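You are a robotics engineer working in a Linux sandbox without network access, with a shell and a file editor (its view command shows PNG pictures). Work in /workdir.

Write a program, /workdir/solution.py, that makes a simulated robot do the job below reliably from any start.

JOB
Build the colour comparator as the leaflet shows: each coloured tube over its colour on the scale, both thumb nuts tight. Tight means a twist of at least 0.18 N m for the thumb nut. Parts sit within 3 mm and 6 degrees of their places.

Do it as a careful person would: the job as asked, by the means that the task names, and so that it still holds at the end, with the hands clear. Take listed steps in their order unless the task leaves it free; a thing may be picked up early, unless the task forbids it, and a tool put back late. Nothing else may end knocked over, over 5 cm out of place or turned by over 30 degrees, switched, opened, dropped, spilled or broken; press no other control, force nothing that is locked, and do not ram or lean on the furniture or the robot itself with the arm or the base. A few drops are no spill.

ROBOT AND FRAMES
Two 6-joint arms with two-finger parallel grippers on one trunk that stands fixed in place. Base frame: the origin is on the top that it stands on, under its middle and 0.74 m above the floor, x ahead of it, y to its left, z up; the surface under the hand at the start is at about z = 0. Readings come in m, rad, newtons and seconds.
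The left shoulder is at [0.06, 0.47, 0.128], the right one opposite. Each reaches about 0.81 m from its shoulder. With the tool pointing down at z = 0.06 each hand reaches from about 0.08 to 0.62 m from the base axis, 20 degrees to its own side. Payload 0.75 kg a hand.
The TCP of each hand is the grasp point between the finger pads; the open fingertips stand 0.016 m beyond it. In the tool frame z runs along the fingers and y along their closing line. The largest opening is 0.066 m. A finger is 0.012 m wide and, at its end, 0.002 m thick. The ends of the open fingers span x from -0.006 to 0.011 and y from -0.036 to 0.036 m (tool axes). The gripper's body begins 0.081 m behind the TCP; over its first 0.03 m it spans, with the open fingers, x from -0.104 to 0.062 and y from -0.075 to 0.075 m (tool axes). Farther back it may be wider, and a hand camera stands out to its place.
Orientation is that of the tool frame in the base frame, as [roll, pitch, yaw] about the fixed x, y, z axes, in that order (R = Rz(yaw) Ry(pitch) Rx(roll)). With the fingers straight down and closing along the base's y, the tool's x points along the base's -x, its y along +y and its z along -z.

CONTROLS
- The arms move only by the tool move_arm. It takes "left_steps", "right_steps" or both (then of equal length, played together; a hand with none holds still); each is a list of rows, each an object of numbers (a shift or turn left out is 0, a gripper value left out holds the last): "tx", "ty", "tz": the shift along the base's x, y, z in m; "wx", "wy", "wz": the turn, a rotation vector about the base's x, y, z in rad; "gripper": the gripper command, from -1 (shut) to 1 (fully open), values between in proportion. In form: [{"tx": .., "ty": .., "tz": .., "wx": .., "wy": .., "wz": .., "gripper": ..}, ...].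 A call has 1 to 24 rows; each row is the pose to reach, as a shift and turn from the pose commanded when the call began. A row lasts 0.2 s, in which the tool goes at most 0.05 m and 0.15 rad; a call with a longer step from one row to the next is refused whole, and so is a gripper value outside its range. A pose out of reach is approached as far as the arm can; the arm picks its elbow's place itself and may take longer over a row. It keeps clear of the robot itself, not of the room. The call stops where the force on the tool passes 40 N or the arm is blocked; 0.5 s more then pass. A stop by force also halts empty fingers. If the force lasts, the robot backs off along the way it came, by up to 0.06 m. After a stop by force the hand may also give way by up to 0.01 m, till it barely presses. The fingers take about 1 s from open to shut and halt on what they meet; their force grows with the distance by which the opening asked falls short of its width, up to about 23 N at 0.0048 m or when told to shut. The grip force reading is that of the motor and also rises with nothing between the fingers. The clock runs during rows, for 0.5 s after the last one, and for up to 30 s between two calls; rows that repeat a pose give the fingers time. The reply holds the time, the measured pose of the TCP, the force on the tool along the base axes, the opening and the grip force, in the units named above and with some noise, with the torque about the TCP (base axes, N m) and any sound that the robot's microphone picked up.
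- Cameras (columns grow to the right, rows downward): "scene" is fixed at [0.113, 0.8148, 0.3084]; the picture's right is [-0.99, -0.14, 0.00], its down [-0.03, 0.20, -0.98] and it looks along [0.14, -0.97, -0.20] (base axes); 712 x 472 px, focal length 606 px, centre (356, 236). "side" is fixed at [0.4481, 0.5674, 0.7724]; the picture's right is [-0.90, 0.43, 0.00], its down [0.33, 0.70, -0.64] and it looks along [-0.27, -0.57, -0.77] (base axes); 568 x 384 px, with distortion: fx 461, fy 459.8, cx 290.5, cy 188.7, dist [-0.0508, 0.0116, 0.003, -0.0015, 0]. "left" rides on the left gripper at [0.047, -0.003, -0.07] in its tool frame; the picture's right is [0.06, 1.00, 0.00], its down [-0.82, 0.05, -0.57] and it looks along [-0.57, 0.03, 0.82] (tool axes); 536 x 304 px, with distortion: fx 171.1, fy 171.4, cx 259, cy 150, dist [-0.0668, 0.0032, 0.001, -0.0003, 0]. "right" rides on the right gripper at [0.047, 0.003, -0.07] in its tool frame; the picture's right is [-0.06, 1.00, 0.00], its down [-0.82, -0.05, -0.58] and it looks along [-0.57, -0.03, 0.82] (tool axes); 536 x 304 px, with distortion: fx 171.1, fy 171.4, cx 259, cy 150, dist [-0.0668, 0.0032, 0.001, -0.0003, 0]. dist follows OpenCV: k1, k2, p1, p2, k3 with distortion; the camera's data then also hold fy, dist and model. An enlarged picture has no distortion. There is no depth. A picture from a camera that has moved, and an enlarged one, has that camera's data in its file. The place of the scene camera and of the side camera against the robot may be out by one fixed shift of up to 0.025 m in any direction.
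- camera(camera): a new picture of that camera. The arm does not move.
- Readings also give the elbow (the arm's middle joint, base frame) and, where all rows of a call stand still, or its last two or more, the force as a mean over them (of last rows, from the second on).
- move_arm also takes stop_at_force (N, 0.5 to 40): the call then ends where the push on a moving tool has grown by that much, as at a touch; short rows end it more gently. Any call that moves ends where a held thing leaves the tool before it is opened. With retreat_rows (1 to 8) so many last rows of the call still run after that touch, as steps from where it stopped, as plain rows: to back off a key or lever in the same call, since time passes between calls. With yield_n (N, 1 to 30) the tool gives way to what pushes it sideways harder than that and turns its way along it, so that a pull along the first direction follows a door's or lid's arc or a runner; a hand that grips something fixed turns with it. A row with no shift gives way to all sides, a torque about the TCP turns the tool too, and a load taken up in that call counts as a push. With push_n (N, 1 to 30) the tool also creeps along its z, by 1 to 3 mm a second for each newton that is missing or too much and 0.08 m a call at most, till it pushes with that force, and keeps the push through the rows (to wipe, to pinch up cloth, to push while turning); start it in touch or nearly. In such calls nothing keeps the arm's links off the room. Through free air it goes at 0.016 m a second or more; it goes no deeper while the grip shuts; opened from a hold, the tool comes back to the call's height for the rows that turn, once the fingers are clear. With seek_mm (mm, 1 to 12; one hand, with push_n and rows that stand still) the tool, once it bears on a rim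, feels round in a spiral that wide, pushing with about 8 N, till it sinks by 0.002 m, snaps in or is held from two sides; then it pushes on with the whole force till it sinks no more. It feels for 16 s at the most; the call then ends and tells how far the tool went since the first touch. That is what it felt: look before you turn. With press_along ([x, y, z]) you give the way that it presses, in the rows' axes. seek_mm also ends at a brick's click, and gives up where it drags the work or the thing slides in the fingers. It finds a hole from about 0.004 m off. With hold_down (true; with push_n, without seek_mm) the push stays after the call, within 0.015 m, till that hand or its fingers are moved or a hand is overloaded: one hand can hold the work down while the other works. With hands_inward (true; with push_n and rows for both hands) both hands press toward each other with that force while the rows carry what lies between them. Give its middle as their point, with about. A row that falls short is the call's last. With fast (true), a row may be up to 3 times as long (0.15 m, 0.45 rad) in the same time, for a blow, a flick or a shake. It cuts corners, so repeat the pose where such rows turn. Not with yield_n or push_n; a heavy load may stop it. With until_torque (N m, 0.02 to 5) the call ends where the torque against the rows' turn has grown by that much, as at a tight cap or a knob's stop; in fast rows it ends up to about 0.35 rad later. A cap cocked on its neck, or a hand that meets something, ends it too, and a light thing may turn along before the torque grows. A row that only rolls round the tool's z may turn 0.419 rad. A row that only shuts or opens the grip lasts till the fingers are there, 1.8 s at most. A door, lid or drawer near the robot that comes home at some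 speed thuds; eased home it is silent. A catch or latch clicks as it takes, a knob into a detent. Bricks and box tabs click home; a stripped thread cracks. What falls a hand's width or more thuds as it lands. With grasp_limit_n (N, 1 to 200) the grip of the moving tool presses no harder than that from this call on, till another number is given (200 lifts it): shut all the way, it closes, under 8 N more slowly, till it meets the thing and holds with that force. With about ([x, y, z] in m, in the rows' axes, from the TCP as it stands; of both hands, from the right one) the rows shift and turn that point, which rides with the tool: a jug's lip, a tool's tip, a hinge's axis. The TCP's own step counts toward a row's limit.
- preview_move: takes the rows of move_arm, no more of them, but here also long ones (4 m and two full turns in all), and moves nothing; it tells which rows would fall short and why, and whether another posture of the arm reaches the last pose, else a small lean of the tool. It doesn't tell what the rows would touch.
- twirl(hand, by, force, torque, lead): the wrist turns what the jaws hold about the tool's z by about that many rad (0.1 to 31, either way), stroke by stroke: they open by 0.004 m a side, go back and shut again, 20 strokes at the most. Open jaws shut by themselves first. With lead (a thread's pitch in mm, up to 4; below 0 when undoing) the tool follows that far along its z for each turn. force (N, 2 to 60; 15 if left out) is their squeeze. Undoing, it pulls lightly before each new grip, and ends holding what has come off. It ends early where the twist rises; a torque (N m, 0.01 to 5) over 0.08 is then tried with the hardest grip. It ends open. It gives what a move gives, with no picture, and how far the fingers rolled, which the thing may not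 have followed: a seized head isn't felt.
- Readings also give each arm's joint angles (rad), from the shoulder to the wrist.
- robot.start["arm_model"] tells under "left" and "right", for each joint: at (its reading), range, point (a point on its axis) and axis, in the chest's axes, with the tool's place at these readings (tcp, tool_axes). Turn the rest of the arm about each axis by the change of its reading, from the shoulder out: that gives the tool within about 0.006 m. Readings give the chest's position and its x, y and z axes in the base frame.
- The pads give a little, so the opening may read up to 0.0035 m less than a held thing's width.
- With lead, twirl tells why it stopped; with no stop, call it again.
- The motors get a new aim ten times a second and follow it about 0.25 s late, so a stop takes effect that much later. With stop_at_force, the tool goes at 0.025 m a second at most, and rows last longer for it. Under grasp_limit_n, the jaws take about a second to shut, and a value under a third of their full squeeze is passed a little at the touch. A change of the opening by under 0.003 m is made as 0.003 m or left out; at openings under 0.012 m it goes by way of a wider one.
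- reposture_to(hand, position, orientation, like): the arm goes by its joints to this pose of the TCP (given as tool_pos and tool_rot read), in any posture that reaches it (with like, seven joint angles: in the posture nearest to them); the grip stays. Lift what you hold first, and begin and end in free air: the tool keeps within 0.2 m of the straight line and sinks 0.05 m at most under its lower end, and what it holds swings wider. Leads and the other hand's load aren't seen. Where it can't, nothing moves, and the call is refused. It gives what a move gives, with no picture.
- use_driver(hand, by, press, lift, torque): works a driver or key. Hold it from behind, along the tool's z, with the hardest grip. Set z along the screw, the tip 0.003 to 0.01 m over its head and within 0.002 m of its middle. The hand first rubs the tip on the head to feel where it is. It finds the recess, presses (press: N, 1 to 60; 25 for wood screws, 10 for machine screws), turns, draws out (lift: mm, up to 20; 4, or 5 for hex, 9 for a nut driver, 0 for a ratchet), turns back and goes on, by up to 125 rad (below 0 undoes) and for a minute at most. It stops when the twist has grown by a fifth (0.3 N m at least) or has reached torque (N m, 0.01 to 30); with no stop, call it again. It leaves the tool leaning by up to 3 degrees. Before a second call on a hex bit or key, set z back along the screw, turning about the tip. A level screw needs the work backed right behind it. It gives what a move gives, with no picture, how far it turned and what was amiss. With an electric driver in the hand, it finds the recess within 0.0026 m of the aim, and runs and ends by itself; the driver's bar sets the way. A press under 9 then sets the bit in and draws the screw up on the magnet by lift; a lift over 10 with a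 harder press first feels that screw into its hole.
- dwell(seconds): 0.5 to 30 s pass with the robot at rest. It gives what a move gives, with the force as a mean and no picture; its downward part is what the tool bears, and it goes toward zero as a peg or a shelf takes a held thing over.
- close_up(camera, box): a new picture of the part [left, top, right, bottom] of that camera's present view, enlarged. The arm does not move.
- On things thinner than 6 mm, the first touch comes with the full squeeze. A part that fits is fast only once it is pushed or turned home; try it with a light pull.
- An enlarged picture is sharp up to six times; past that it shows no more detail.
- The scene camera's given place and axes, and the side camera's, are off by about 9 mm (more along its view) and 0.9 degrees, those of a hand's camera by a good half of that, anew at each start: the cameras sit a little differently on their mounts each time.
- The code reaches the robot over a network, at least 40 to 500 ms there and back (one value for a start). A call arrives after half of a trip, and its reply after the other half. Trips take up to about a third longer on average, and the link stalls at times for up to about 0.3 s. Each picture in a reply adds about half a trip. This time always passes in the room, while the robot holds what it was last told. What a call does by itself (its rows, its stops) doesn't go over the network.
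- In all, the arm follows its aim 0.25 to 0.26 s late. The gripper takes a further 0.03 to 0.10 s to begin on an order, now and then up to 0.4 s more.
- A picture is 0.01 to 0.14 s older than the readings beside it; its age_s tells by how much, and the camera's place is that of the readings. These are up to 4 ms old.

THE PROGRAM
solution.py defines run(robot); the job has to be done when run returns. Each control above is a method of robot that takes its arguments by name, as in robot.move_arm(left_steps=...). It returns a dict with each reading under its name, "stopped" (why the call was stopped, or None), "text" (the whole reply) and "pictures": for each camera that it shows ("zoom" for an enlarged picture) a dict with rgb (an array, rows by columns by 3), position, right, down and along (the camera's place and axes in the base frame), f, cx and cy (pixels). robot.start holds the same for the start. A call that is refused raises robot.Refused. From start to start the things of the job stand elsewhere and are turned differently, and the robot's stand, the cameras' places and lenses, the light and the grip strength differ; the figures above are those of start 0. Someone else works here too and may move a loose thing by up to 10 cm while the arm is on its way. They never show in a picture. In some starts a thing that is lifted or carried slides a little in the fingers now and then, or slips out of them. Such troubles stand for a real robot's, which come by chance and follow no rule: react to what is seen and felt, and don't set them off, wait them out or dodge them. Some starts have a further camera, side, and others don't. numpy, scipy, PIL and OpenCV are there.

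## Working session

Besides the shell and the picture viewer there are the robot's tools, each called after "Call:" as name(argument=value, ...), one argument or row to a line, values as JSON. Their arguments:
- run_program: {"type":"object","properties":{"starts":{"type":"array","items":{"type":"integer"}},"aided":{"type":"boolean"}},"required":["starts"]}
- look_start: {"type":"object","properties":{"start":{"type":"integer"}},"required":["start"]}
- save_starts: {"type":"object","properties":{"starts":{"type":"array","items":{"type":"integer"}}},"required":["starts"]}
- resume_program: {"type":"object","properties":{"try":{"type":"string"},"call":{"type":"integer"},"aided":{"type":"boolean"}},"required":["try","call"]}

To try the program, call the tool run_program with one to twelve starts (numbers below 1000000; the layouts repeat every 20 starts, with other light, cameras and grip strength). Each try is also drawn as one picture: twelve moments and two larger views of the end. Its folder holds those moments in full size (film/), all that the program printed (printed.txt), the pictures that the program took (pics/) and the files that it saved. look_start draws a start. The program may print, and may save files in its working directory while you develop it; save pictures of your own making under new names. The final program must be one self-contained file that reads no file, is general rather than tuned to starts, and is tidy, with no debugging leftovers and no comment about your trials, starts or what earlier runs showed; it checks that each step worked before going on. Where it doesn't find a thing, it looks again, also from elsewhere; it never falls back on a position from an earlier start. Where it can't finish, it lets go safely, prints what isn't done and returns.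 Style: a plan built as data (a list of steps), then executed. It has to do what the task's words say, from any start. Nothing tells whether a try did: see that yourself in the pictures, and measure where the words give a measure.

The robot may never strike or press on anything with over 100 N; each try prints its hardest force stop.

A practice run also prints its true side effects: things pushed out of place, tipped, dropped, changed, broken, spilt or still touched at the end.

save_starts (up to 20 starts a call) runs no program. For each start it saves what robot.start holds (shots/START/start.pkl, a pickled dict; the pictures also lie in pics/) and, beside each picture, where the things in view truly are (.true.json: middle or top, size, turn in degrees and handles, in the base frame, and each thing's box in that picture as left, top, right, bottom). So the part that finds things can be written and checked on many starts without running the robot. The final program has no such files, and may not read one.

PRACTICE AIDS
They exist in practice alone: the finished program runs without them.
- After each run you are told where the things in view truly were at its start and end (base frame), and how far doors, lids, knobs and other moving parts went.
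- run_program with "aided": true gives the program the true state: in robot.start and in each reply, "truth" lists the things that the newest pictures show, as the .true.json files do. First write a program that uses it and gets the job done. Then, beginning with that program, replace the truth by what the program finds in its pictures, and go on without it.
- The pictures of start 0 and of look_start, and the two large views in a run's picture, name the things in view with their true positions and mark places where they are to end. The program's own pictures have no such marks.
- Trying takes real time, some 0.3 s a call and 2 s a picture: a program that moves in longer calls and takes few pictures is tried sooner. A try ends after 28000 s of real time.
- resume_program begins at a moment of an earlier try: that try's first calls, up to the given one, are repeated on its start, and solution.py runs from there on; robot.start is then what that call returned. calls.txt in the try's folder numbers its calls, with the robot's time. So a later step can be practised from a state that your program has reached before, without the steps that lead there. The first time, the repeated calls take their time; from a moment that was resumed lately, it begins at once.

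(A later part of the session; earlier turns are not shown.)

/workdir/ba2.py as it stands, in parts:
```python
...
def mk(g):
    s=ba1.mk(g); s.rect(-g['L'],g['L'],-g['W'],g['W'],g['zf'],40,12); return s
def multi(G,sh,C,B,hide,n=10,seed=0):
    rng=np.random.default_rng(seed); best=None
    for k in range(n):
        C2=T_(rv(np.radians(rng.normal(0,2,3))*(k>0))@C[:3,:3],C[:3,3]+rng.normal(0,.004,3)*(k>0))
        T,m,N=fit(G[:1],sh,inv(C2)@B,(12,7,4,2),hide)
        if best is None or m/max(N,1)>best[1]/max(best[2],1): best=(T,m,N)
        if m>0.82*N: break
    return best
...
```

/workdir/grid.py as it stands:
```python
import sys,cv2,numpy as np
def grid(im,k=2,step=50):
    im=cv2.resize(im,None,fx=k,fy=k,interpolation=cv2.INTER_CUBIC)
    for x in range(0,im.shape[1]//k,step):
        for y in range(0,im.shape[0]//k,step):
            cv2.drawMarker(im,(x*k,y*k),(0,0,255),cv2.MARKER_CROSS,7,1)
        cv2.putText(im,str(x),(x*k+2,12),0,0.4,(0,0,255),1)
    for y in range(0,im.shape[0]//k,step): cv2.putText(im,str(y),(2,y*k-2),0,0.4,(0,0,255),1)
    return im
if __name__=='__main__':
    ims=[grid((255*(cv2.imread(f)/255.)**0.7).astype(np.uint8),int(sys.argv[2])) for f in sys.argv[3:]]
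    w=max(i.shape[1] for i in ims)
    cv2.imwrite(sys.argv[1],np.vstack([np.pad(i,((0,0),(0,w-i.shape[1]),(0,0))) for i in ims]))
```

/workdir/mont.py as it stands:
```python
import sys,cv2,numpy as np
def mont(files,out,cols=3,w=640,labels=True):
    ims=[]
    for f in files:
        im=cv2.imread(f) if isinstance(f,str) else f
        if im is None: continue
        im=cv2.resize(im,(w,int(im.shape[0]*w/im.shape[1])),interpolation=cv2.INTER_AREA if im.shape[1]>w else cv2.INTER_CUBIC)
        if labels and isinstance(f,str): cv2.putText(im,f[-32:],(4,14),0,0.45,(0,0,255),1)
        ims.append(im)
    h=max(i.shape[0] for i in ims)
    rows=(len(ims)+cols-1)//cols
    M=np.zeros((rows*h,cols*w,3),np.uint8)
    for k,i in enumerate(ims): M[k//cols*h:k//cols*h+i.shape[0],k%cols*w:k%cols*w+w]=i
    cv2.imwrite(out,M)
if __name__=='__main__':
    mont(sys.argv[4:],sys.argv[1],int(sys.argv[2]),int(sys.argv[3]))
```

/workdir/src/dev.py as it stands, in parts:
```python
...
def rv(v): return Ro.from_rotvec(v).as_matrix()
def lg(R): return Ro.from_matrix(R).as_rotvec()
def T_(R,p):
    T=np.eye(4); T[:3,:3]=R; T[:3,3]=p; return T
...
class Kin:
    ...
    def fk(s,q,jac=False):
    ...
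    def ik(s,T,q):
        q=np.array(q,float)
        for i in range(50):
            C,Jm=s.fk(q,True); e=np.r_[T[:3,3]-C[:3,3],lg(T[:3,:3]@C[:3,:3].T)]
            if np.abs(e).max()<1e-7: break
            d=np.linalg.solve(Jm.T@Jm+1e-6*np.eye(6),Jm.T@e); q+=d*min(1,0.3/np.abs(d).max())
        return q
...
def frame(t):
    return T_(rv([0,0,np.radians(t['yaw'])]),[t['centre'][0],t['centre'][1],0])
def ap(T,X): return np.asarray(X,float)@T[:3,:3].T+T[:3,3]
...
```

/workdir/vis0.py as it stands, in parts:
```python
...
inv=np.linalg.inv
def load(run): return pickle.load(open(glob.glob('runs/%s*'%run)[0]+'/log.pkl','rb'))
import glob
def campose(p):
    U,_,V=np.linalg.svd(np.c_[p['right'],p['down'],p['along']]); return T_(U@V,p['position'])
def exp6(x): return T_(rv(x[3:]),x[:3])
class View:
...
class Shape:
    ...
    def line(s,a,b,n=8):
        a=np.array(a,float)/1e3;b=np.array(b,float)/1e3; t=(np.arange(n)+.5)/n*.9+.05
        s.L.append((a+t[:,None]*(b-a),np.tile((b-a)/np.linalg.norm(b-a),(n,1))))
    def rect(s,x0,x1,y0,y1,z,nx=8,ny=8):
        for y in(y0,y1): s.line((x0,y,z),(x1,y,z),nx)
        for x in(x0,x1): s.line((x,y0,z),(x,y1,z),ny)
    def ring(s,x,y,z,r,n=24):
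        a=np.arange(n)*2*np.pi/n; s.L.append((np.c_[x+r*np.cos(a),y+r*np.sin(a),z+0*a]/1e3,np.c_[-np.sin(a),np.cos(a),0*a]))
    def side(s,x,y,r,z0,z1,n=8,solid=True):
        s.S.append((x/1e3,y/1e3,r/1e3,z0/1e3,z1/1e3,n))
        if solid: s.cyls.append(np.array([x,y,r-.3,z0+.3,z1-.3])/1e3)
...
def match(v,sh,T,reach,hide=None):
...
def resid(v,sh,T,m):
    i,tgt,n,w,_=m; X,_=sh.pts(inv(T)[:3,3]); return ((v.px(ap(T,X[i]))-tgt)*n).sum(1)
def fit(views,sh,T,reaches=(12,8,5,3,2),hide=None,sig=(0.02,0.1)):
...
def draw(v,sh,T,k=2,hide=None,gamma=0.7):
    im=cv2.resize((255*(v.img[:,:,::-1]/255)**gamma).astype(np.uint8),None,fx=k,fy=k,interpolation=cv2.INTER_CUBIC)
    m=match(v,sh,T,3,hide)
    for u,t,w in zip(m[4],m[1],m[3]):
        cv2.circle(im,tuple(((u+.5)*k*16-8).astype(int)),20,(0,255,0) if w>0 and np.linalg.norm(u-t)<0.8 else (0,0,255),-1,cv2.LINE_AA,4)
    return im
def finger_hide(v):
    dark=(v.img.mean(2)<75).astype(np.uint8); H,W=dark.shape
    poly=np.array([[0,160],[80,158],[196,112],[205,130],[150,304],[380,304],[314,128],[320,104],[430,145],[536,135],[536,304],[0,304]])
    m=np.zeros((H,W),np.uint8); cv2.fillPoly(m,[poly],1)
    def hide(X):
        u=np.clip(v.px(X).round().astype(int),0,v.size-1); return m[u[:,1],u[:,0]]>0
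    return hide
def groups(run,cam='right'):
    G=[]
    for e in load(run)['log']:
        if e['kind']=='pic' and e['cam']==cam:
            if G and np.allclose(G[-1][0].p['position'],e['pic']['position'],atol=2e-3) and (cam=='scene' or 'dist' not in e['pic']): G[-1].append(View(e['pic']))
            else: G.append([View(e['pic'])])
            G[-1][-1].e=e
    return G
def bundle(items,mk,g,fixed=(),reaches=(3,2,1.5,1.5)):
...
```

```bash
cd /workdir; sed -i "s#glob.glob('runs/%s\*'%run)\[0\]#sorted(glob.glob('runs/%s*'%run))[0]#" vis0.py; python3 ba2.py 008_start1 | sed 's/np.int64//g'; cat > kc.py <<'E'
from vis0 import *
def readq(K,e):
    h=e['h'];r=e['r']; q=np.array(r[h+'_joint angles'])[J]; T=T_(Ro.from_euler('xyz',r[h+'_tool_rot']).as_matrix(),r[h+'_tool_pos'])
    return q,T
def grav(K,q):
    T=np.eye(4);A=[];P=[]
    for j in range(6):
        A.append(T[:3,:3]@K.ax[j]); P.append(T[:3,:3]@K.pt[j]+T[:3,3]); R=rv(K.ax[j]*(q[j]-K.at[j])); T=T@T_(R,K.pt[j]-R@K.pt[j])
    T=T@K.T0
    ms=[(1,0.8,P[1]*.3+P[2]*.7),(2,0.32,P[2]*.5+P[3]*.5),(3,0.41,P[3]*.5+P[4]*.5),(4,0.12,P[4]*.3+P[5]*.7),(5,0.6,ap(T,[-0.012,0,-0.1]))]
    return np.array([sum(A[j]@np.cross(c-P[j],[0,0,-9.81*m]) for k,m,c in ms if k>=j) for j in range(6)])
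def data(run,h,thr=0.7):
    L=load(run); K=Kin(L['model'][h],np.array([0,0,.128])); F={o[0]:o for o in pickle.load(open('fit_%s.pkl'%run,'rb'))}
    D=[];dr=np.zeros(6);qp=None
    for i,e in enumerate(L['log']):
        if e['h']!=h: continue
        q,T=readq(K,e)
        if qp is not None: dr=np.clip(dr+(q-qp)/0.008,-1,1)
        qp=q
        if i in F and F[i][3]>thr*F[i][4]: D.append(dict(i=i,q=K.ik(T,q),T=T,C=campose(e['pic']),Ct=F[i][2],dr=dr.copy(),tau=grav(K,q)))
    return L,K,D
if __name__=='__main__':
  for run in sys.argv[1:]:
    for h in('left','right'):
        L,K,D=data(run,h); M=inv(D[0]['T'])@D[0]['C']
        def res(x,use):
            r=[]
            for d in D:
                q=d['q']+x[:6]+use[0]*x[6:12]*d['tau']+use[1]*x[12:18]*d['dr']+use[2]*x[30:36]*np.tanh(d['tau']/0.05)
                C=exp6(x[24:30])@K.fk(q)@exp6(x[18:24])@M
                a=ap(C,ap(inv(d['Ct']),ap(d['Ct'],[0,-0.03,0.2])))-ap(d['Ct'],[0,-0.03,0.2])
                r.append(np.r_[a*1e3,np.degrees(lg(C[:3,:3]@d['Ct'][:3,:3].T))*3])
            return np.r_[np.ravel(r),x[:6]/.05,x[6:12]/.03,x[12:18]/.02,x[18:21]/.005,x[21:24]/.01,x[24:30]/[.0004,.0004,.0002,.001,.001,.006],x[30:]/.02]
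        for use in((0,0,0),(1,0,0),(1,1,0),(1,1,1)):
            s=least_squares(res,np.zeros(36),args=(use,),x_scale=1e-3,loss='soft_l1',max_nfev=15); r=s.fun[:6*len(D)].reshape(-1,6)/[1,1,1,3,3,3]
            print(run,h,len(D),use,'rms',np.sqrt((r**2).mean(0)))
        x=s.x*1e3; print('  off',x[:6],'\n  comp',x[6:12],'\n  dir',x[12:18],'\n  gsign',x[30:],'\n  mount',x[18:24],'world',x[24:30])
E
python3 kc.py 008_start16 008_start1
```

```text
[(48), (56), (51), (51), (85), (84), (86), (88), (85), (89), (85), (81), (81), (82), (89), (59), (53), (55), (51), (71), (89), (85), (88), (85), (56), (45), (39), (43), (41), (85), (84), (87), (84), (85), (68), (87), (79), (84), (81), (86), (84), (89), (90), (89), (90), (86), (86), (88), (95), (92), (93), (94), (93), (93), (80), (82), (83), (82), (87), (81), (90), (92), (84), (62), (63), (64), (65), (66), (83), (66), (67), (65), (66), (66), (89), (86), (86), (80), (79), (84), (87)]
008_start16 left 22 (0, 0, 0) rms [1.36 0.54 0.85 0.35 1.27 0.1 ]
008_start16 left 22 (1, 0, 0) rms [1.36 0.49 0.67 0.24 1.31 0.11]
008_start16 left 22 (1, 1, 0) rms [1.09 0.55 0.66 0.25 1.3  0.12]
008_start16 left 22 (1, 1, 1) rms [1.   0.55 0.69 0.25 1.34 0.11]
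  off [  2.76  -2.91   2.45 -18.41   5.1  -22.53] 
  comp [-0.    1.57  1.33 -0.98 -1.94  0.  ] 
  dir [-1.69  0.44  0.21 -0.33  0.98  0.77] 
  gsign [-0.   -2.76  2.31 -1.08 -0.35  0.07] 
  mount [-4.17 -3.15  3.76  6.81  9.5  19.98] world [ 0.02  0.67 -0.02 -0.02 -0.25 -8.67]
008_start16 right 47 (0, 0, 0) rms [1.23 3.3  0.66 0.13 0.15 0.11]
008_start16 right 47 (1, 0, 0) rms [1.25 3.27 0.69 0.12 0.14 0.11]
008_start16 right 47 (1, 1, 0) rms [1.26 3.26 0.65 0.12 0.13 0.09]
008_start16 right 47 (1, 1, 1) rms [1.29 3.21 0.62 0.13 0.13 0.1 ]
  off [ -7.99   6.44  -0.18 -12.54  26.4   23.17] 
  comp [-0.   -0.6  -0.29 -1.19 -3.82 -0.01] 
  dir [-0.08  0.35  0.86  0.3   0.46  0.88] 
  gsign [-0.    6.03 -0.19 -1.14 -1.01 -0.11] 
  mount [-6.63  2.35  2.55 -8.49  2.62 19.87] world [-0.38  0.5  -0.01 -0.83 -1.01  6.13]
008_start1 left 21 (0, 0, 0) rms [1.05 0.82 0.48 0.24 0.15 0.14]
008_start1 left 21 (1, 0, 0) rms [0.39 0.51 0.31 0.17 0.13 0.07]
008_start1 left 21 (1, 1, 0) rms [0.32 0.45 0.31 0.16 0.11 0.06]
008_start1 left 21 (1, 1, 1) rms [0.44 0.67 0.39 0.2  0.17 0.12]
  off [ -7.99  -1.2    0.8    1.18  21.43 -27.04] 
  comp [ 0.    0.24  1.2  -3.22  3.2  -0.01] 
  dir [-0.65 -0.22 -0.1  -0.61  0.8  -0.13] 
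  gsign [-0.   -1.15  0.76 -3.59 18.98 -0.1 ] 
  mount [-0.25 -0.43  4.19  3.56  3.74 25.16] world [  5.05  -0.05   0.15  -0.05   0.49 -14.34]
008_start1 right 36 (0, 0, 0) rms [0.37 0.35 0.64 0.23 0.36 0.1 ]
008_start1 right 36 (1, 0, 0) rms [0.32 0.42 0.58 0.17 0.34 0.1 ]
008_start1 right 36 (1, 1, 0) rms [0.31 0.43 0.58 0.17 0.32 0.1 ]
008_start1 right 36 (1, 1, 1) rms [0.31 0.45 0.57 0.18 0.31 0.1 ]
  off [ -5.07  -4.5    3.62  17.35 -15.64  18.19] 
  comp [-0.   -0.05  1.52  2.15 -9.62 -0.06] 
  dir [-0.36 -0.12  0.07 -0.46 -0.06 -0.8 ] 
  gsign [-0.   -3.58  3.   -1.47 -1.66 -1.1 ] 
  mount [ 6.94  0.05 -3.77  5.41 -3.32  8.75] world [-0.02  0.12 -0.02  0.61  0.88 -0.44]
```

```bash
cd /workdir; cat > kc2.py <<'E'
from kc import *
import ba2
sh=ba2.mk(ba2.g)
def model(K,M,x,d,use):
    q=d['q']+x[:6]+use[0]*x[6:12]*d['tau']+use[1]*x[12:18]*d['dr']+use[2]*x[30:36]*np.tanh(d['tau']/0.05)
    return exp6(x[24:30])@K.fk(q)@exp6(x[18:24])@M
def solve(K,M,D,use,x0=None):
    def res(x):
        r=[]
        for d in D:
            C=model(K,M,x,d,use); a=ap(C,[0,-0.03,0.2])-ap(d['Ct'],[0,-0.03,0.2])
            r.append(np.r_[a*1e3,np.degrees(lg(C[:3,:3]@d['Ct'][:3,:3].T))*3]*3)
        return np.r_[np.ravel(r),x[:6]/.05,x[6:12]/.03,x[12:18]/.02,x[18:21]/.005,x[21:24]/.01,x[24:30]/[.001,.001,.0002,.001,.001,.006],x[30:]/.02]
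    s=least_squares(res,np.zeros(36) if x0 is None else x0,x_scale=1e-3,loss='soft_l1',max_nfev=25); return s.x,s.fun[:6*len(D)].reshape(-1,6)/[3,3,3,9,9,9]
if __name__=='__main__':
  run=sys.argv[1]; out=[]
  for h in('left','right'):
    L,K,D=data(run,h,0.78); M=inv(D[0]['T'])@D[0]['C']; B=frame([t for t in L['truth'] if t['name']=='comparator block'][0])
    x,r=solve(K,M,D,(1,0,0)); L,K,D=data(run,h,0)
    for d in D:
        v=View(L['log'][d['i']]['pic']); hide=finger_hide(v)
        T,n,N=fit([v],sh,inv(model(K,M,x,d,(1,0,0)))@B,(4,3,2,1.5),hide,sig=(.01,.03)); d['Ct']=B@inv(T); d['ok']=n/N; out.append((d['i'],h,d['Ct'],n,N))
    D=[d for d in D if d['ok']>0.75]
    for use in((0,0,0),(1,0,0),(1,1,0),(1,1,1)):
        x,r=solve(K,M,D,use); print(run,h,len(D),use,'rms',np.sqrt((r**2).mean(0)))
    x=x*1e3; print('  off',x[:6],'\n  comp',x[6:12],'\n  dir',x[12:18],'\n  gsign',x[30:],'\n  mount',x[18:24],'world',x[24:30])
    if len(sys.argv)>2 and h=='right':
        for d,a in zip(D,r): print(d['i'],round(d['ok'],2),a,d['tau'][1:5])
  pickle.dump(out,open('fit_%s.pkl'%run,'wb'))
E
python3 kc2.py 008_start16 > o1.txt & python3 kc2.py 008_start1 v > o2.txt; wait; cat o1.txt o2.txt
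```

```text
008_start16 left 34 (0, 0, 0) rms [0.29 0.31 0.43 0.11 0.12 0.06]
008_start16 left 34 (1, 0, 0) rms [0.29 0.3  0.45 0.1  0.11 0.07]
008_start16 left 34 (1, 1, 0) rms [0.25 0.27 0.37 0.1  0.09 0.06]
008_start16 left 34 (1, 1, 1) rms [0.26 0.27 0.4  0.1  0.09 0.06]
  off [  2.41   2.3    2.06 -10.79   7.81 -22.54] 
  comp [ 0.    0.36  1.18 -2.93 -0.75  0.01] 
  dir [-0.02  0.13  0.52  0.68  0.41  0.83] 
  gsign [-0.    2.26  2.02 -0.06 -0.45  0.24] 
  mount [-3.1  -3.58  4.12  4.28  7.37 21.82] world [ 3.94  0.35 -0.01 -1.89 -5.72 -6.79]
008_start16 right 47 (0, 0, 0) rms [0.3  0.3  0.59 0.13 0.14 0.11]
008_start16 right 47 (1, 0, 0) rms [0.31 0.32 0.6  0.11 0.12 0.11]
008_start16 right 47 (1, 1, 0) rms [0.3  0.31 0.54 0.11 0.12 0.09]
008_start16 right 47 (1, 1, 1) rms [0.3  0.31 0.54 0.11 0.12 0.09]
  off [ -9.75   5.31 -11.04 -10.9   28.44  42.38] 
  comp [ -0.     0.08   4.32  -9.16 -15.94  -0.8 ] 
  dir [0.17 0.32 0.74 0.29 0.47 0.78] 
  gsign [-0.    0.85 -1.73  0.42  0.51 -7.65] 
  mount [-6.71  2.47  3.11 -8.81  1.7   1.33] world [ 0.2   1.55 -0.14  1.07 -4.7   8.33]
008_start1 left 34 (0, 0, 0) rms [0.48 0.87 0.92 0.17 0.12 0.06]
008_start1 left 34 (1, 0, 0) rms [0.43 0.8  0.86 0.17 0.12 0.05]
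008_start1 left 34 (1, 1, 0) rms [0.37 0.82 0.85 0.17 0.12 0.06]
008_start1 left 34 (1, 1, 1) rms [0.38 0.84 0.86 0.18 0.12 0.06]
  off [ -0.56   6.73   4.91   4.05  45.42 -27.12] 
  comp [ 0.   -0.67 -3.33 -3.31 -0.   -0.03] 
  dir [-0.66 -0.13 -0.3   0.06 -0.07 -0.12] 
  gsign [ 0.    6.62  4.83 -0.41  0.1  -0.65] 
  mount [-2.57 -2.56  2.08  2.01 -3.65 26.2 ] world [ 9.89  3.27 -0.48  0.62  0.18 -6.82]
008_start1 right 36 (0, 0, 0) rms [0.37 0.33 0.43 0.2  0.32 0.08]
008_start1 right 36 (1, 0, 0) rms [0.29 0.37 0.46 0.15 0.29 0.09]
008_start1 right 36 (1, 1, 0) rms [0.26 0.37 0.46 0.15 0.29 0.08]
008_start1 right 36 (1, 1, 1) rms [0.26 0.38 0.46 0.15 0.28 0.08]
  off [ -2.95  -6.41  12.73  12.1  -12.32  27.22] 
  comp [ -0.    -0.13  -1.05   2.11 -19.79  -0.86] 
  dir [-0.29 -0.14 -0.15 -0.32 -0.21 -0.65] 
  gsign [ 0.   -1.02  1.98 -1.2  -0.07 -8.28] 
  mount [ 6.87  0.04 -4.91  5.03 -2.95  0.96] world [-0.21  1.88 -0.08  5.17  4.08 -1.58]
145 0.87 [-0.25 -0.08  0.23  0.04 -0.01 -0.02] [ 5.87  3.64 -0.1   0.23]
147 0.79 [-0.44 -0.39  0.55  0.14  0.11  0.01] [ 5.84  3.61 -0.1   0.22]
149 0.84 [ 0.03 -0.1   0.09  0.08  0.29 -0.06] [ 5.75  3.6  -0.1   0.22]
151 0.76 [-0.17 -0.6   0.36  0.26 -0.06  0.11] [ 5.71  3.6  -0.1   0.22]
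153 0.87 [ 0.11  0.32 -0.3  -0.36 -0.22 -0.07] [ 7.34  3.36  0.07 -0.  ]
156 0.84 [ 0.04 -0.91  0.15 -0.07 -0.33  0.02] [ 7.51  3.37 -0.06 -0.05]
158 0.89 [ 0.53  0.08  0.11 -0.07 -0.09 -0.12] [ 7.8   3.38 -0.07  0.01]
160 0.9 [-0.15  0.2   0.54  0.05 -0.46  0.07] [ 7.22  3.35 -0.03 -0.09]
162 0.89 [ 0.01  0.14  0.    0.43 -0.96 -0.  ] [ 7.22  3.36 -0.03 -0.08]
164 0.91 [-0.4   0.22  0.11  0.29 -0.83  0.03] [ 7.19  3.36 -0.03 -0.08]
166 0.86 [-0.17  0.11  0.8   0.06 -0.42 -0.08] [ 7.07  3.36 -0.03 -0.08]
168 0.86 [-0.31 -0.23  0.29  0.21 -0.24  0.02] [ 7.42  3.25 -0.05 -0.06]
170 0.89 [ 0.14 -0.05 -0.15  0.04  0.11 -0.04] [ 7.3   3.48 -0.02  0.04]
172 0.96 [-0.11  1.05 -0.08 -0.05 -0.1  -0.18] [ 6.89  3.62 -0.14  0.2 ]
174 0.93 [ 0.   -0.22 -0.19  0.03 -0.    0.07] [7.35 3.43 0.06 0.03]
176 0.93 [ 0.35  0.18 -0.43  0.1   0.01  0.08] [7.42 3.42 0.06 0.03]
178 0.95 [-0.12  0.31 -0.24  0.08  0.06  0.05] [7.42 3.42 0.06 0.02]
180 0.94 [ 0.18 -0.05 -0.22  0.12  0.    0.07] [7.41 3.42 0.06 0.01]
182 0.94 [-0.27  0.38 -0.16 -0.    0.01  0.  ] [7.19 3.48 0.03 0.04]
184 0.8 [-0.09 -0.19  0.02 -0.18 -0.36  0.03] [ 8.24  3.27 -0.05 -0.05]
186 0.83 [ 0.17 -0.2   0.27 -0.04  0.04 -0.15] [ 6.42  3.66 -0.02  0.24]
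188 0.83 [ 0.26  0.13 -1.19  0.02  0.1   0.09] [ 6.28  3.54 -0.02  0.12]
190 0.83 [ 0.31  0.21 -1.09 -0.04  0.07  0.09] [ 6.28  3.54 -0.02  0.12]
192 0.87 [ 0.04 -0.22 -0.95 -0.06  0.19  0.11] [ 6.28  3.54 -0.02  0.11]
194 0.82 [ 0.4  -0.06 -0.71 -0.09  0.12  0.1 ] [ 6.35  3.53 -0.02  0.11]
196 0.9 [ 0.1  -0.29  0.07  0.   -0.11  0.01] [ 7.02  3.49 -0.01  0.06]
198 0.92 [ 0.05 -0.04  0.51 -0.18  0.11 -0.17] [ 3.71  3.59 -0.07  0.28]
201 0.84 [ 0.36  0.62  0.29 -0.13  0.15  0.08] [3.78 3.68 0.04 0.31]
214 0.83 [-0.55 -0.18  0.06 -0.09 -0.33 -0.1 ] [ 7.94  3.25  0.02 -0.08]
226 0.9 [ 0.38 -0.75  0.21 -0.31  0.22 -0.03] [7.33 3.45 0.02 0.06]
228 0.86 [ 0.02  0.66 -0.93 -0.05  0.22 -0.09] [ 5.81  3.53 -0.03  0.11]
230 0.87 [-0.35 -0.17  0.16 -0.08 -0.01 -0.1 ] [ 6.99  3.36  0.03 -0.07]
233 0.81 [-0.04 -0.14  0.13 -0.03 -0.    0.05] [3.66 3.51 0.24 0.13]
235 0.79 [-0.16 -0.12 -0.1  -0.09 -0.09  0.  ] [3.67 3.51 0.24 0.13]
237 0.85 [-0.13  0.09 -0.21  0.04  0.1   0.07] [3.82 3.52 0.24 0.13]
239 0.88 [ 0.29  0.5   0.18 -0.05  0.2   0.06] [3.91 3.53 0.24 0.14]
```

```bash
cd /workdir; cat > t.py <<'E'
from vis0 import *
from grid import grid
L=load('008_start16'); E=[e for e in L['log'] if e.get('tag')=='grip']
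print([(e['h'],e['r'][e['h']+'_finger_gap'],e['r'][e['h']+'_grasp_force']) for e in E])
ims=[grid((255*(E[i]['pic']['rgb'][:,:,::-1]/255.)**0.6).astype(np.uint8),3)[240:] for i in(7,10)]
cv2.imwrite('v/a.png',np.vstack(ims))
E
python3 t.py
```

```text
[('left', 0.0661, 0.1), ('left', 0.0451, 0.0), ('left', 0.0249, 0.0), ('left', 0.016, 0.0), ('left', 0.0039, 0.1), ('left', 0.0, 18.6), ('left', 0.0655, 0.1), ('right', 0.0661, 0.1), ('right', 0.0451, 0.0), ('right', 0.0249, 0.0), ('right', 0.016, 0.1), ('right', 0.0039, 0.0), ('right', 0.0, 17.8), ('right', 0.0661, 0.1)]
```

View /workdir/v/a.png

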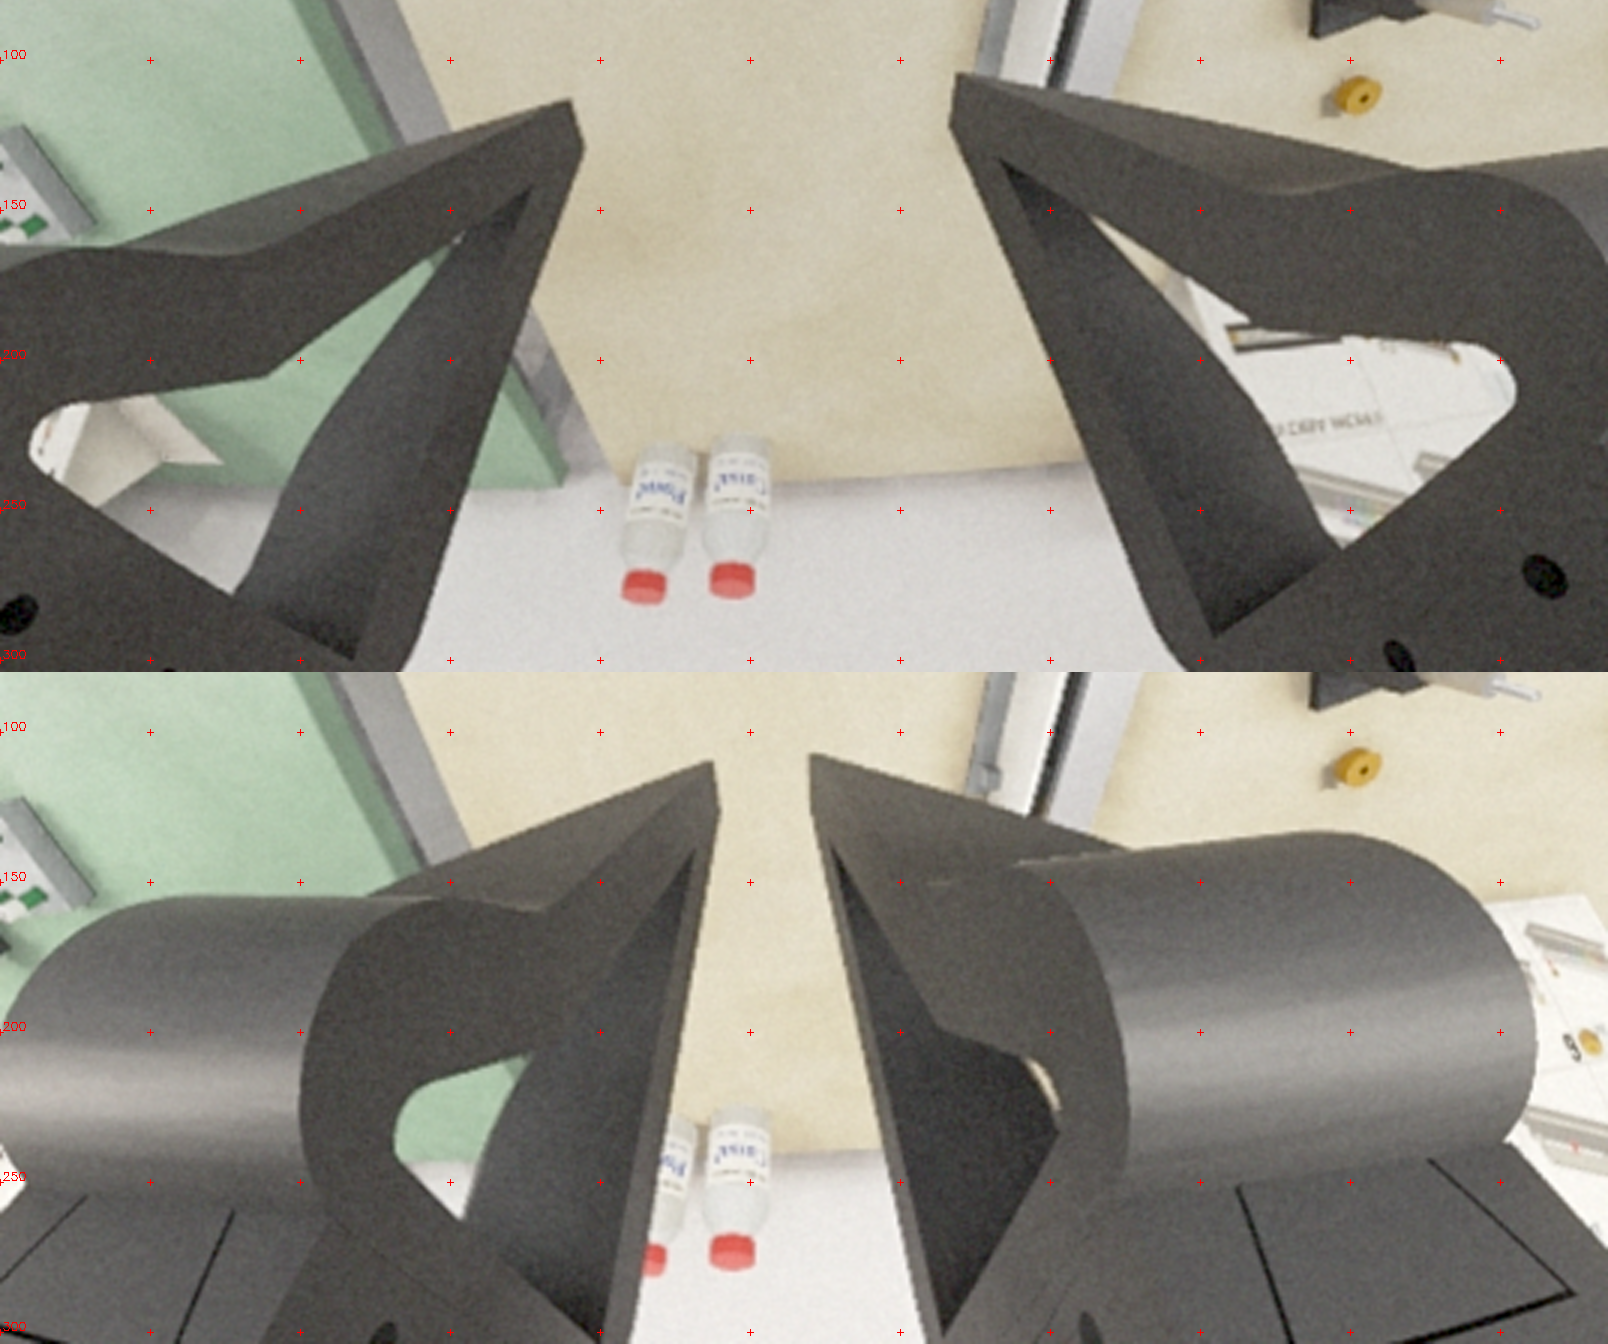

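```bash
cd /workdir; cat > t.py <<'E'
from kc import *
L,K,D=data('008_start16','right'); M=inv(D[0]['T'])@D[0]['C']; print(M.round(4).tolist())
E=[e for e in L['log'] if e.get('tag')=='grip']; v=View(E[7]['pic'])
O={'A':[(-1,66.1,571,99),(1,66.1,957,73),(-1,16,712,761),(1,16,809,753)],
'B':[(-1,66.1,584,148),(1,66.1,949,123),(-1,16,720,808),(1,16,811,812)],
'C':[(-1,66.1,533,185),(1,66.1,1001,158),(-1,16,695,848),(1,16,831,845)],
'D':[(-1,66.1,355,659),(1,66.1,1216,637),(1,16,943,1336)],
'E':[(-1,66.1,272,374),(1,66.1,1250,320),(1,16,940,1028)],
'H':[(-1,66.1,15,615),(1,66.1,1544,577),(-1,16,383,1340),(1,16,1094,1335)]}
def res(x):
    Mi=inv(exp6(x[:6]/1e3)@M); r=[]
    for k,(n,o) in enumerate(O.items()):
        P=x[6+3*k:9+3*k]
        for s,g,a,b in o:
            r.append(v.px(ap(Mi,np.array([P[0],s*(P[1]+g/2),P[2]])/1e3))+.5-np.array([a,b+240-(672 if g<20 else 0)])/3)
    return np.r_[np.ravel(r),(x[:6]-[-6.71,2.47,3.11,-8.8,1.7,1])*[10,.1,10,.1,10,.01]]
s=least_squares(res,np.r_[np.zeros(6),np.tile([0,1,0],6)]); print(s.x[:6],s.x[6:].reshape(-1,3),s.fun)
E
python3 t.py
```

```text
[[-0.0613, -0.8165, -0.5742, 0.0476], [0.9981, -0.049, -0.0369, 0.0025], [0.002, -0.5753, 0.8179, -0.0701], [0.0, 0.0, 0.0, 1.0]]
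[ -6.71   2.24   3.11 -10.32   1.7    1.99] [[  8.42   0.31  16.52]
 [ -1.03   0.13  15.83]
 [  1.95   2.1   -1.85]
 [-17.03   7.2  -55.45]
 [  9.78   6.42 -42.19]
 [ 12.34   7.99 -61.84]] [-0.21 -0.19 -0.15  0.2   0.24 -0.31  0.25  0.28  0.22  0.06  0.33  0.94  0.09  1.08 -0.17 -2.1  -0.27  0.69 -0.4   0.48 -0.1   0.29 -0.07 -1.39 -0.57  0.21 -0.71 -0.41  0.16  0.25  1.25 -0.4   1.64
  2.31 -0.42 -1.99  0.57 -0.87 -0.4  -1.64 -0.7   1.88 -0.33  0.31 -0.   -0.02 -0.   -0.15  0.    0.01]
```

```bash
cd /workdir; cat > ba3.py <<'E'
from kc import *
from mont import mont
g=dict(ax=8.4,ay=.3,az=16.3,bx=-1,by=.1,bz=16,a2x=20,a2y=8,b2x=-19,b2y=3,cx=2,cy=2.1,cz=-1.85,ex=9.8,ey=6.4,ez=-42.2,fx=-5,fy=8,f2x=-3,f2y=7)
def mk(g,gap):
    G=type('G',(),g); s=Shape()
    for sg in(-1,1):
        P=lambda x,y,z:(x,sg*(y+gap/2),z)
        s.line(P(G.ax,G.ay,G.az),P(G.bx,G.by,G.bz),8)
        s.line(P(G.ax,G.ay,G.az),P(G.a2x,G.a2y,-22),24)
        s.line(P(G.bx,G.by,G.bz),P(G.b2x,G.b2y,-48),36)
    return s
if __name__=='__main__':
    sets=[]
    for run in('008_start16','008_start1'):
        for h in('left','right'):
            L,K,D=data(run,h); M=inv(D[0]['T'])@D[0]['C']
            E=[e for e in L['log'] if e.get('tag')=='grip' and e['h']==h]
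            sets.append((run,h,M,[(View(e['pic']),e['r'][h+'_finger_gap']*1e3) for e in E]))
    run,h,M,V=sets[1]; Mi=inv(exp6(np.array([-6.71,2.24,3.11,-10.3,1.7,2])/1e3)@M); v=V[0][0]
    def linefit(A,obs,z):
        def res(x):
            r=[]
            for s,gap,a,b in obs:
                u=v.px(ap(Mi,np.array([[A[0],s*(A[1]+gap/2),A[2]],[x[0],s*(x[1]+gap/2),z]])/1e3))+.5; p=np.array([a,b+240-(672 if gap<20 else 0)])/3
                t=u[1]-u[0]; t/=np.linalg.norm(t); r.append(t[0]*(p-u[0])[1]-t[1]*(p-u[0])[0])
            return r
        s=least_squares(res,[A[0],5]); print(s.x,s.fun); return s.x
    g['a2x'],g['a2y']=linefit((8.4,.3,16.3),[(-1,66.1,200,221),(1,66.1,1350,154),(-1,16,420,872),(1,16,1080,832)],-22)
    g['b2x'],g['b2y']=linefit((-1,.1,16),[(-1,66.1,440,580),(1,66.1,1130,550),(-1,16,645,1260),(1,16,905,1260)],-48)
    x0={0:[-3.1,-3.58,4.12,4.28,7.37,0],1:[-6.71,2.24,3.11,-10.3,1.7,2],2:[-2.57,-2.56,2.08,2.01,-3.65,0],3:[6.87,0.04,-4.91,5.03,-2.95,0]}
    Ts=[inv(exp6(np.array(x0[i])/1e3)@sets[i][2]) for i in range(4)]
    keys=['ax','ay','bx','by','bz','a2x','a2y','b2x','b2y']
    for reach in(8,5,3,2,1.5):
        Ms=[[match(v,mk(g,gap),T,reach) for v,gap in S[3][:4]] for S,T in zip(sets,Ts)]
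        def res(x):
            g2={**g,**dict(zip(keys,x[24:]))}; r=[];pr=[]
            for i,(S,T) in enumerate(zip(sets,Ts)):
                T=exp6(x[6*i:6*i+6]/1e3)@T
                for (v,gap),m in zip(S[3],Ms[i]): r.append(resid(v,mk(g2,gap),T,m)*np.sqrt(m[3]))
                Dm=inv(T)@inv(S[2]); pr.append((np.r_[Dm[:3,3],lg(Dm[:3,:3])]*1e3-x0[i])*[1,0,0,0,.3,0])
            return np.concatenate(r+pr)
        s=least_squares(res,np.r_[np.zeros(24),[g[k] for k in keys]],loss='soft_l1',f_scale=.3,max_nfev=8)
        g.update(zip(keys,s.x[24:])); Ts=[exp6(s.x[6*i:6*i+6]/1e3)@T for i,T in enumerate(Ts)]
        print(np.median(np.abs(s.fun)))
    print({k:round(float(g[k]),2) for k in keys+['az']})
    for i,(S,T) in enumerate(zip(sets,Ts)):
        Dm=inv(T)@inv(S[2]); print(np.r_[Dm[:3,3],lg(Dm[:3,:3])]*1e3,x0[i])
        for v,gap in S[3][::3]:
            T2=fit([v],mk(g,gap),T,(2,1.5),sig=(.005,.01))[0]; Dm=inv(T2)@T; print('    ',gap,np.r_[Dm[:3,3],lg(Dm[:3,:3])]*1e3)
    mont([draw(sets[i][3][j][0],mk(g,sets[i][3][j][1]),Ts[i],2) for i,j in((0,0),(3,3))],'v/a.png',2,900)
E
python3 ba3.py
```

```text
[14.66 22.72] [-0.43 -0.28  0.51  0.39]
[-23.67   6.26] [-1.15 -1.17  0.64  0.71]
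0.2249367473448296
0.09301711983838667
0.09331516432215049
0.09442016925173932
0.09435209259901112
{'ax': 9.03, 'ay': 0.24, 'bx': -0.99, 'by': -0.05, 'bz': 15.27, 'a2x': 16.34, 'a2y': 18.49, 'b2x': -24.17, 'b2y': 6.49, 'az': 16.3}
[-2.68 -3.61  3.82  0.91  7.68  5.64] [-3.1, -3.58, 4.12, 4.28, 7.37, 0]
     66.10000000000001 [ 0.   -0.01  0.07 -1.18  0.61 -0.38]
     16.0 [ 0.09 -0.04 -0.32 -0.66 -0.5  -2.2 ]
     65.5 [-0.03 -0.02  0.15 -1.28  0.29 -0.58]
[-6.37  2.32  2.43 -6.82  1.75  4.88] [-6.71, 2.24, 3.11, -10.3, 1.7, 2]
     66.10000000000001 [ 0.01  0.03  0.01  0.21 -0.   -0.02]
     16.0 [-0.06  0.01  0.14  1.69 -0.29  3.11]
     66.10000000000001 [ 0.02  0.03  0.01 -0.09  0.26 -0.2 ]
[-3.28 -3.06  1.94 -0.35 -3.55 -5.09] [-2.57, -2.56, 2.08, 2.01, -3.65, 0]
     66.0 [-0.04 -0.02  0.04 -0.71 -0.08 -0.13]
     16.1 [ 0.28 -0.05 -0.72 -0.96 -0.92 -2.61]
     66.0 [-0.04 -0.03  0.08 -0.69  0.   -0.36]
[ 6.62  0.06 -3.28  7.16 -3.47 11.31] [6.87, 0.04, -4.91, 5.03, -2.95, 0]
     66.0 [ 0.04 -0.01 -0.04  0.15  0.53 -0.53]
     16.1 [-0.12 -0.    0.2   0.44 -2.38  1.32]
     65.4 [-0.02 -0.01  0.05  0.12  0.73 -0.37]
```

View /workdir/v/a.png

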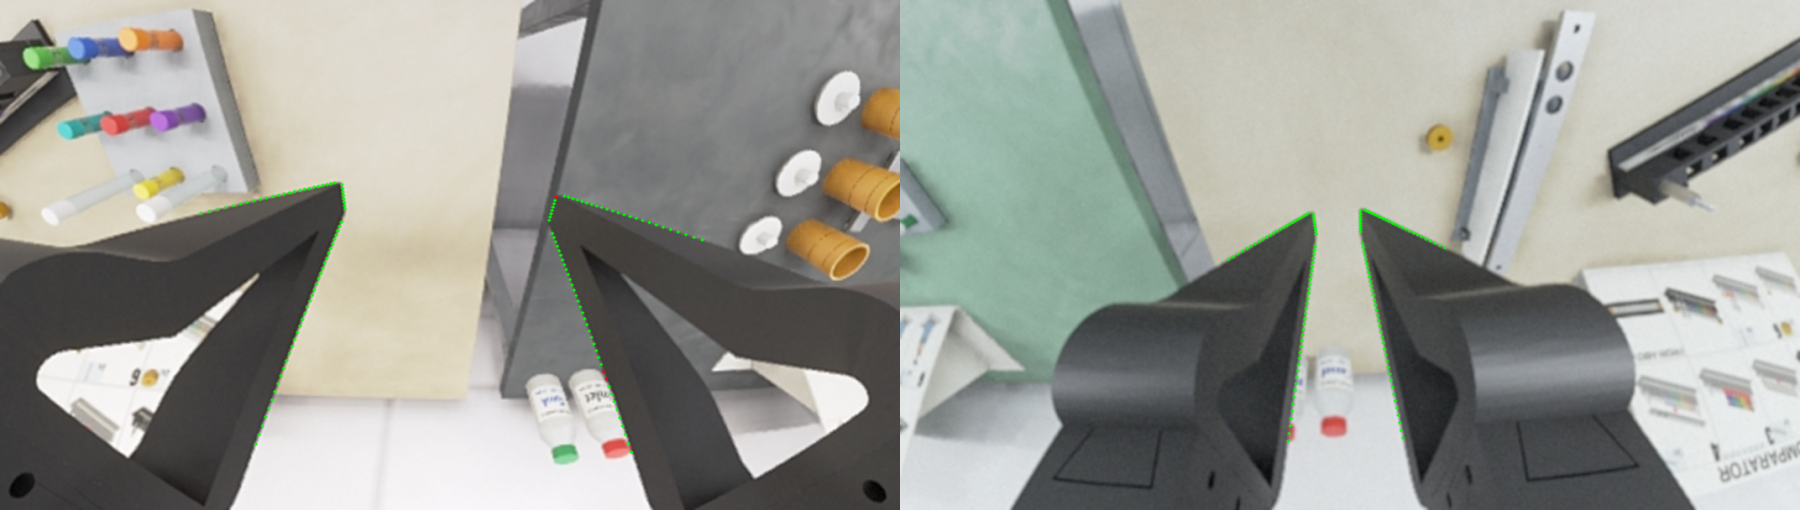

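```bash
cd /workdir; cat > ba4.py <<'E'
from kc2 import *
from mont import mont
gr=dict(L=75,W=82,H=27,zf=1.5,px=50,py=60,rh=9,rc=8,zc=75,zc0=61,zl=123,rt=7.2)
def mkr(g):
    G=type('G',(),g); s=Shape(); s.rect(-G.L,G.L,-G.W,G.W,G.H,30,30); s.rect(-G.L,G.L,-G.W,G.W,G.zf,30,30); s.box(-G.L,G.L,-G.W,G.W,0,G.H)
    for a in(-1,1):
        for b in(-1,1): s.line((a*G.L,b*G.W,2),(a*G.L,b*G.W,G.H),6)
    for i in(-1,0,1):
        for j in(-1,0,1):
            x,y=i*G.px,j*G.py; top=G.zl if(j==1 and i) else G.zc; s.ring(x,y,G.H,G.rh,16); s.side(x,y,G.rc,top-14,top-1,5); s.ring(x,y,top-.7,G.rc-.3,16)
            if top==G.zc: s.side(x,y,G.rt,G.H,50,6)
            s.cyls.append(np.array([x,y,7.5,G.H,top-1])/1e3)
    return s
ga=dict(L=147,W=15,z1=22,z0=14,xh=134,rh=3.5,x8=69,x9=99,rb=9.5,ys=48,hs=54,Ls=115,ts=1.5,Lr=100,y0=-20,y1=65,zr=4)
def mka(g):
    G=type('G',(),g); s=Shape(); s.rect(-G.L,G.L,-G.W,G.W,G.z1,60,8); s.rect(-G.L,G.L,-G.W,G.W,G.z0,60,8); s.box(-G.L,G.L,-G.W,G.W,G.z0,G.z1)
    for x,r in((-G.xh,G.rh),(G.xh,G.rh),(G.x8,G.rb),(G.x9,G.rb)): s.ring(x,0,G.z1,r,24)
    s.rect(-G.Ls,G.Ls,G.ys-G.ts,G.ys+G.ts,G.hs,50,1); s.box(-G.Ls,G.Ls,G.ys-G.ts,G.ys+G.ts,4,G.hs)
    for a in(-1,1):
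        for b in(-1,1): s.line((a*G.Ls,G.ys+b*G.ts,4),(a*G.Ls,G.ys+b*G.ts,G.hs),10)
    s.rect(-G.Lr,G.Lr,G.y0,G.y1,G.zr,40,16)
    return s
if __name__=='__main__':
    items=[]
    for run in('008_start16','008_start1'):
        L,K,D=data(run,'left',0.78); M=inv(D[0]['T'])@D[0]['C']; x,r=solve(K,M,D,(1,0,0)); R=frame([t for t in L['truth'] if t['name']=='tube block'][0])
        for e in L['log']:
            if e.get('tag')=='R':
                q,T=readq(K,e); C=model(K,M,x,dict(q=K.ik(T,q),tau=grav(K,q),dr=0),(1,0,0)); v=View(e['pic']); hide=finger_hide(v)
                T,n,N=fit([v],mkr(gr),inv(C)@R,(5,3,2),hide); print(n*100//N,end=' ')
                if n>0.6*N: items.append([[v],T,hide])
    gr=bundle(items,mkr,gr,fixed=('px','H'))
    ims=[draw(items[i][0][0],mkr(gr),items[i][1],2,items[i][2]) for i in(0,5)]
    A=frame(dict(yaw=180,centre=[0.38,-0.295])); items=[]
    for G in groups('007')[8:12]+groups('007')[5:6]:
        C=campose(G[0].p); hide=finger_hide(G[0]); T,n,N=ba2.multi(G,mka(ga),C,A,hide,16); T,n,N=fit(G,mka(ga),T,(3,2),hide); print(n,N); items.append([G,T,hide])
    ga=bundle(items,mka,ga,fixed=('L','z1'),reaches=(3,3,2,2,1.5))
    ims+=[draw(items[i][0][j],mka(ga),items[i][1],2,items[i][2]) for i,j in((0,1),(1,2),(2,0),(3,0))]
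    mont(ims,'v/a.png',2,900)
E
python3 ba4.py
```

```text
91 93 94 86 91 88 86 88 88 87 88 88 90 89 90 93 90 90 89 87 92 93 90 89 88 95 median 0.20276544615226189
median 0.190311133850144
median 0.18805298581257102
median 0.18808688595466427
{'L': (74.66, 0.07), 'W': (81.71, 0.08), 'zf': (2.54, 1.02), 'py': (59.94, 0.04), 'rh': (9.05, 0.03), 'rc': (7.99, 0.02), 'zc': (74.38, 0.18), 'zc0': (61.0, 4.47), 'zl': (122.42, 0.21), 'rt': (7.2, 4.47)}
633 774
656 829
554 676
336 499
299 338
median 0.3327220082216872
median 0.2589092208013738
median 0.2530131931324094
median 0.24820710240818356
median 0.23934172419182004
{'W': (15.12, 0.03), 'z0': (14.45, 0.12), 'xh': (134.07, 0.12), 'rh': (3.62, 0.04), 'x8': (68.97, 0.15), 'x9': (99.04, 0.13), 'rb': (9.17, 0.04), 'ys': (47.58, 0.13), 'hs': (54.5, 0.19), 'Ls': (114.65, 0.23), 'ts': (1.57, 0.04), 'Lr': (100.63, 0.19), 'y0': (-19.74, 0.07), 'y1': (64.97, 0.18), 'zr': (2.45, 0.22)}
```

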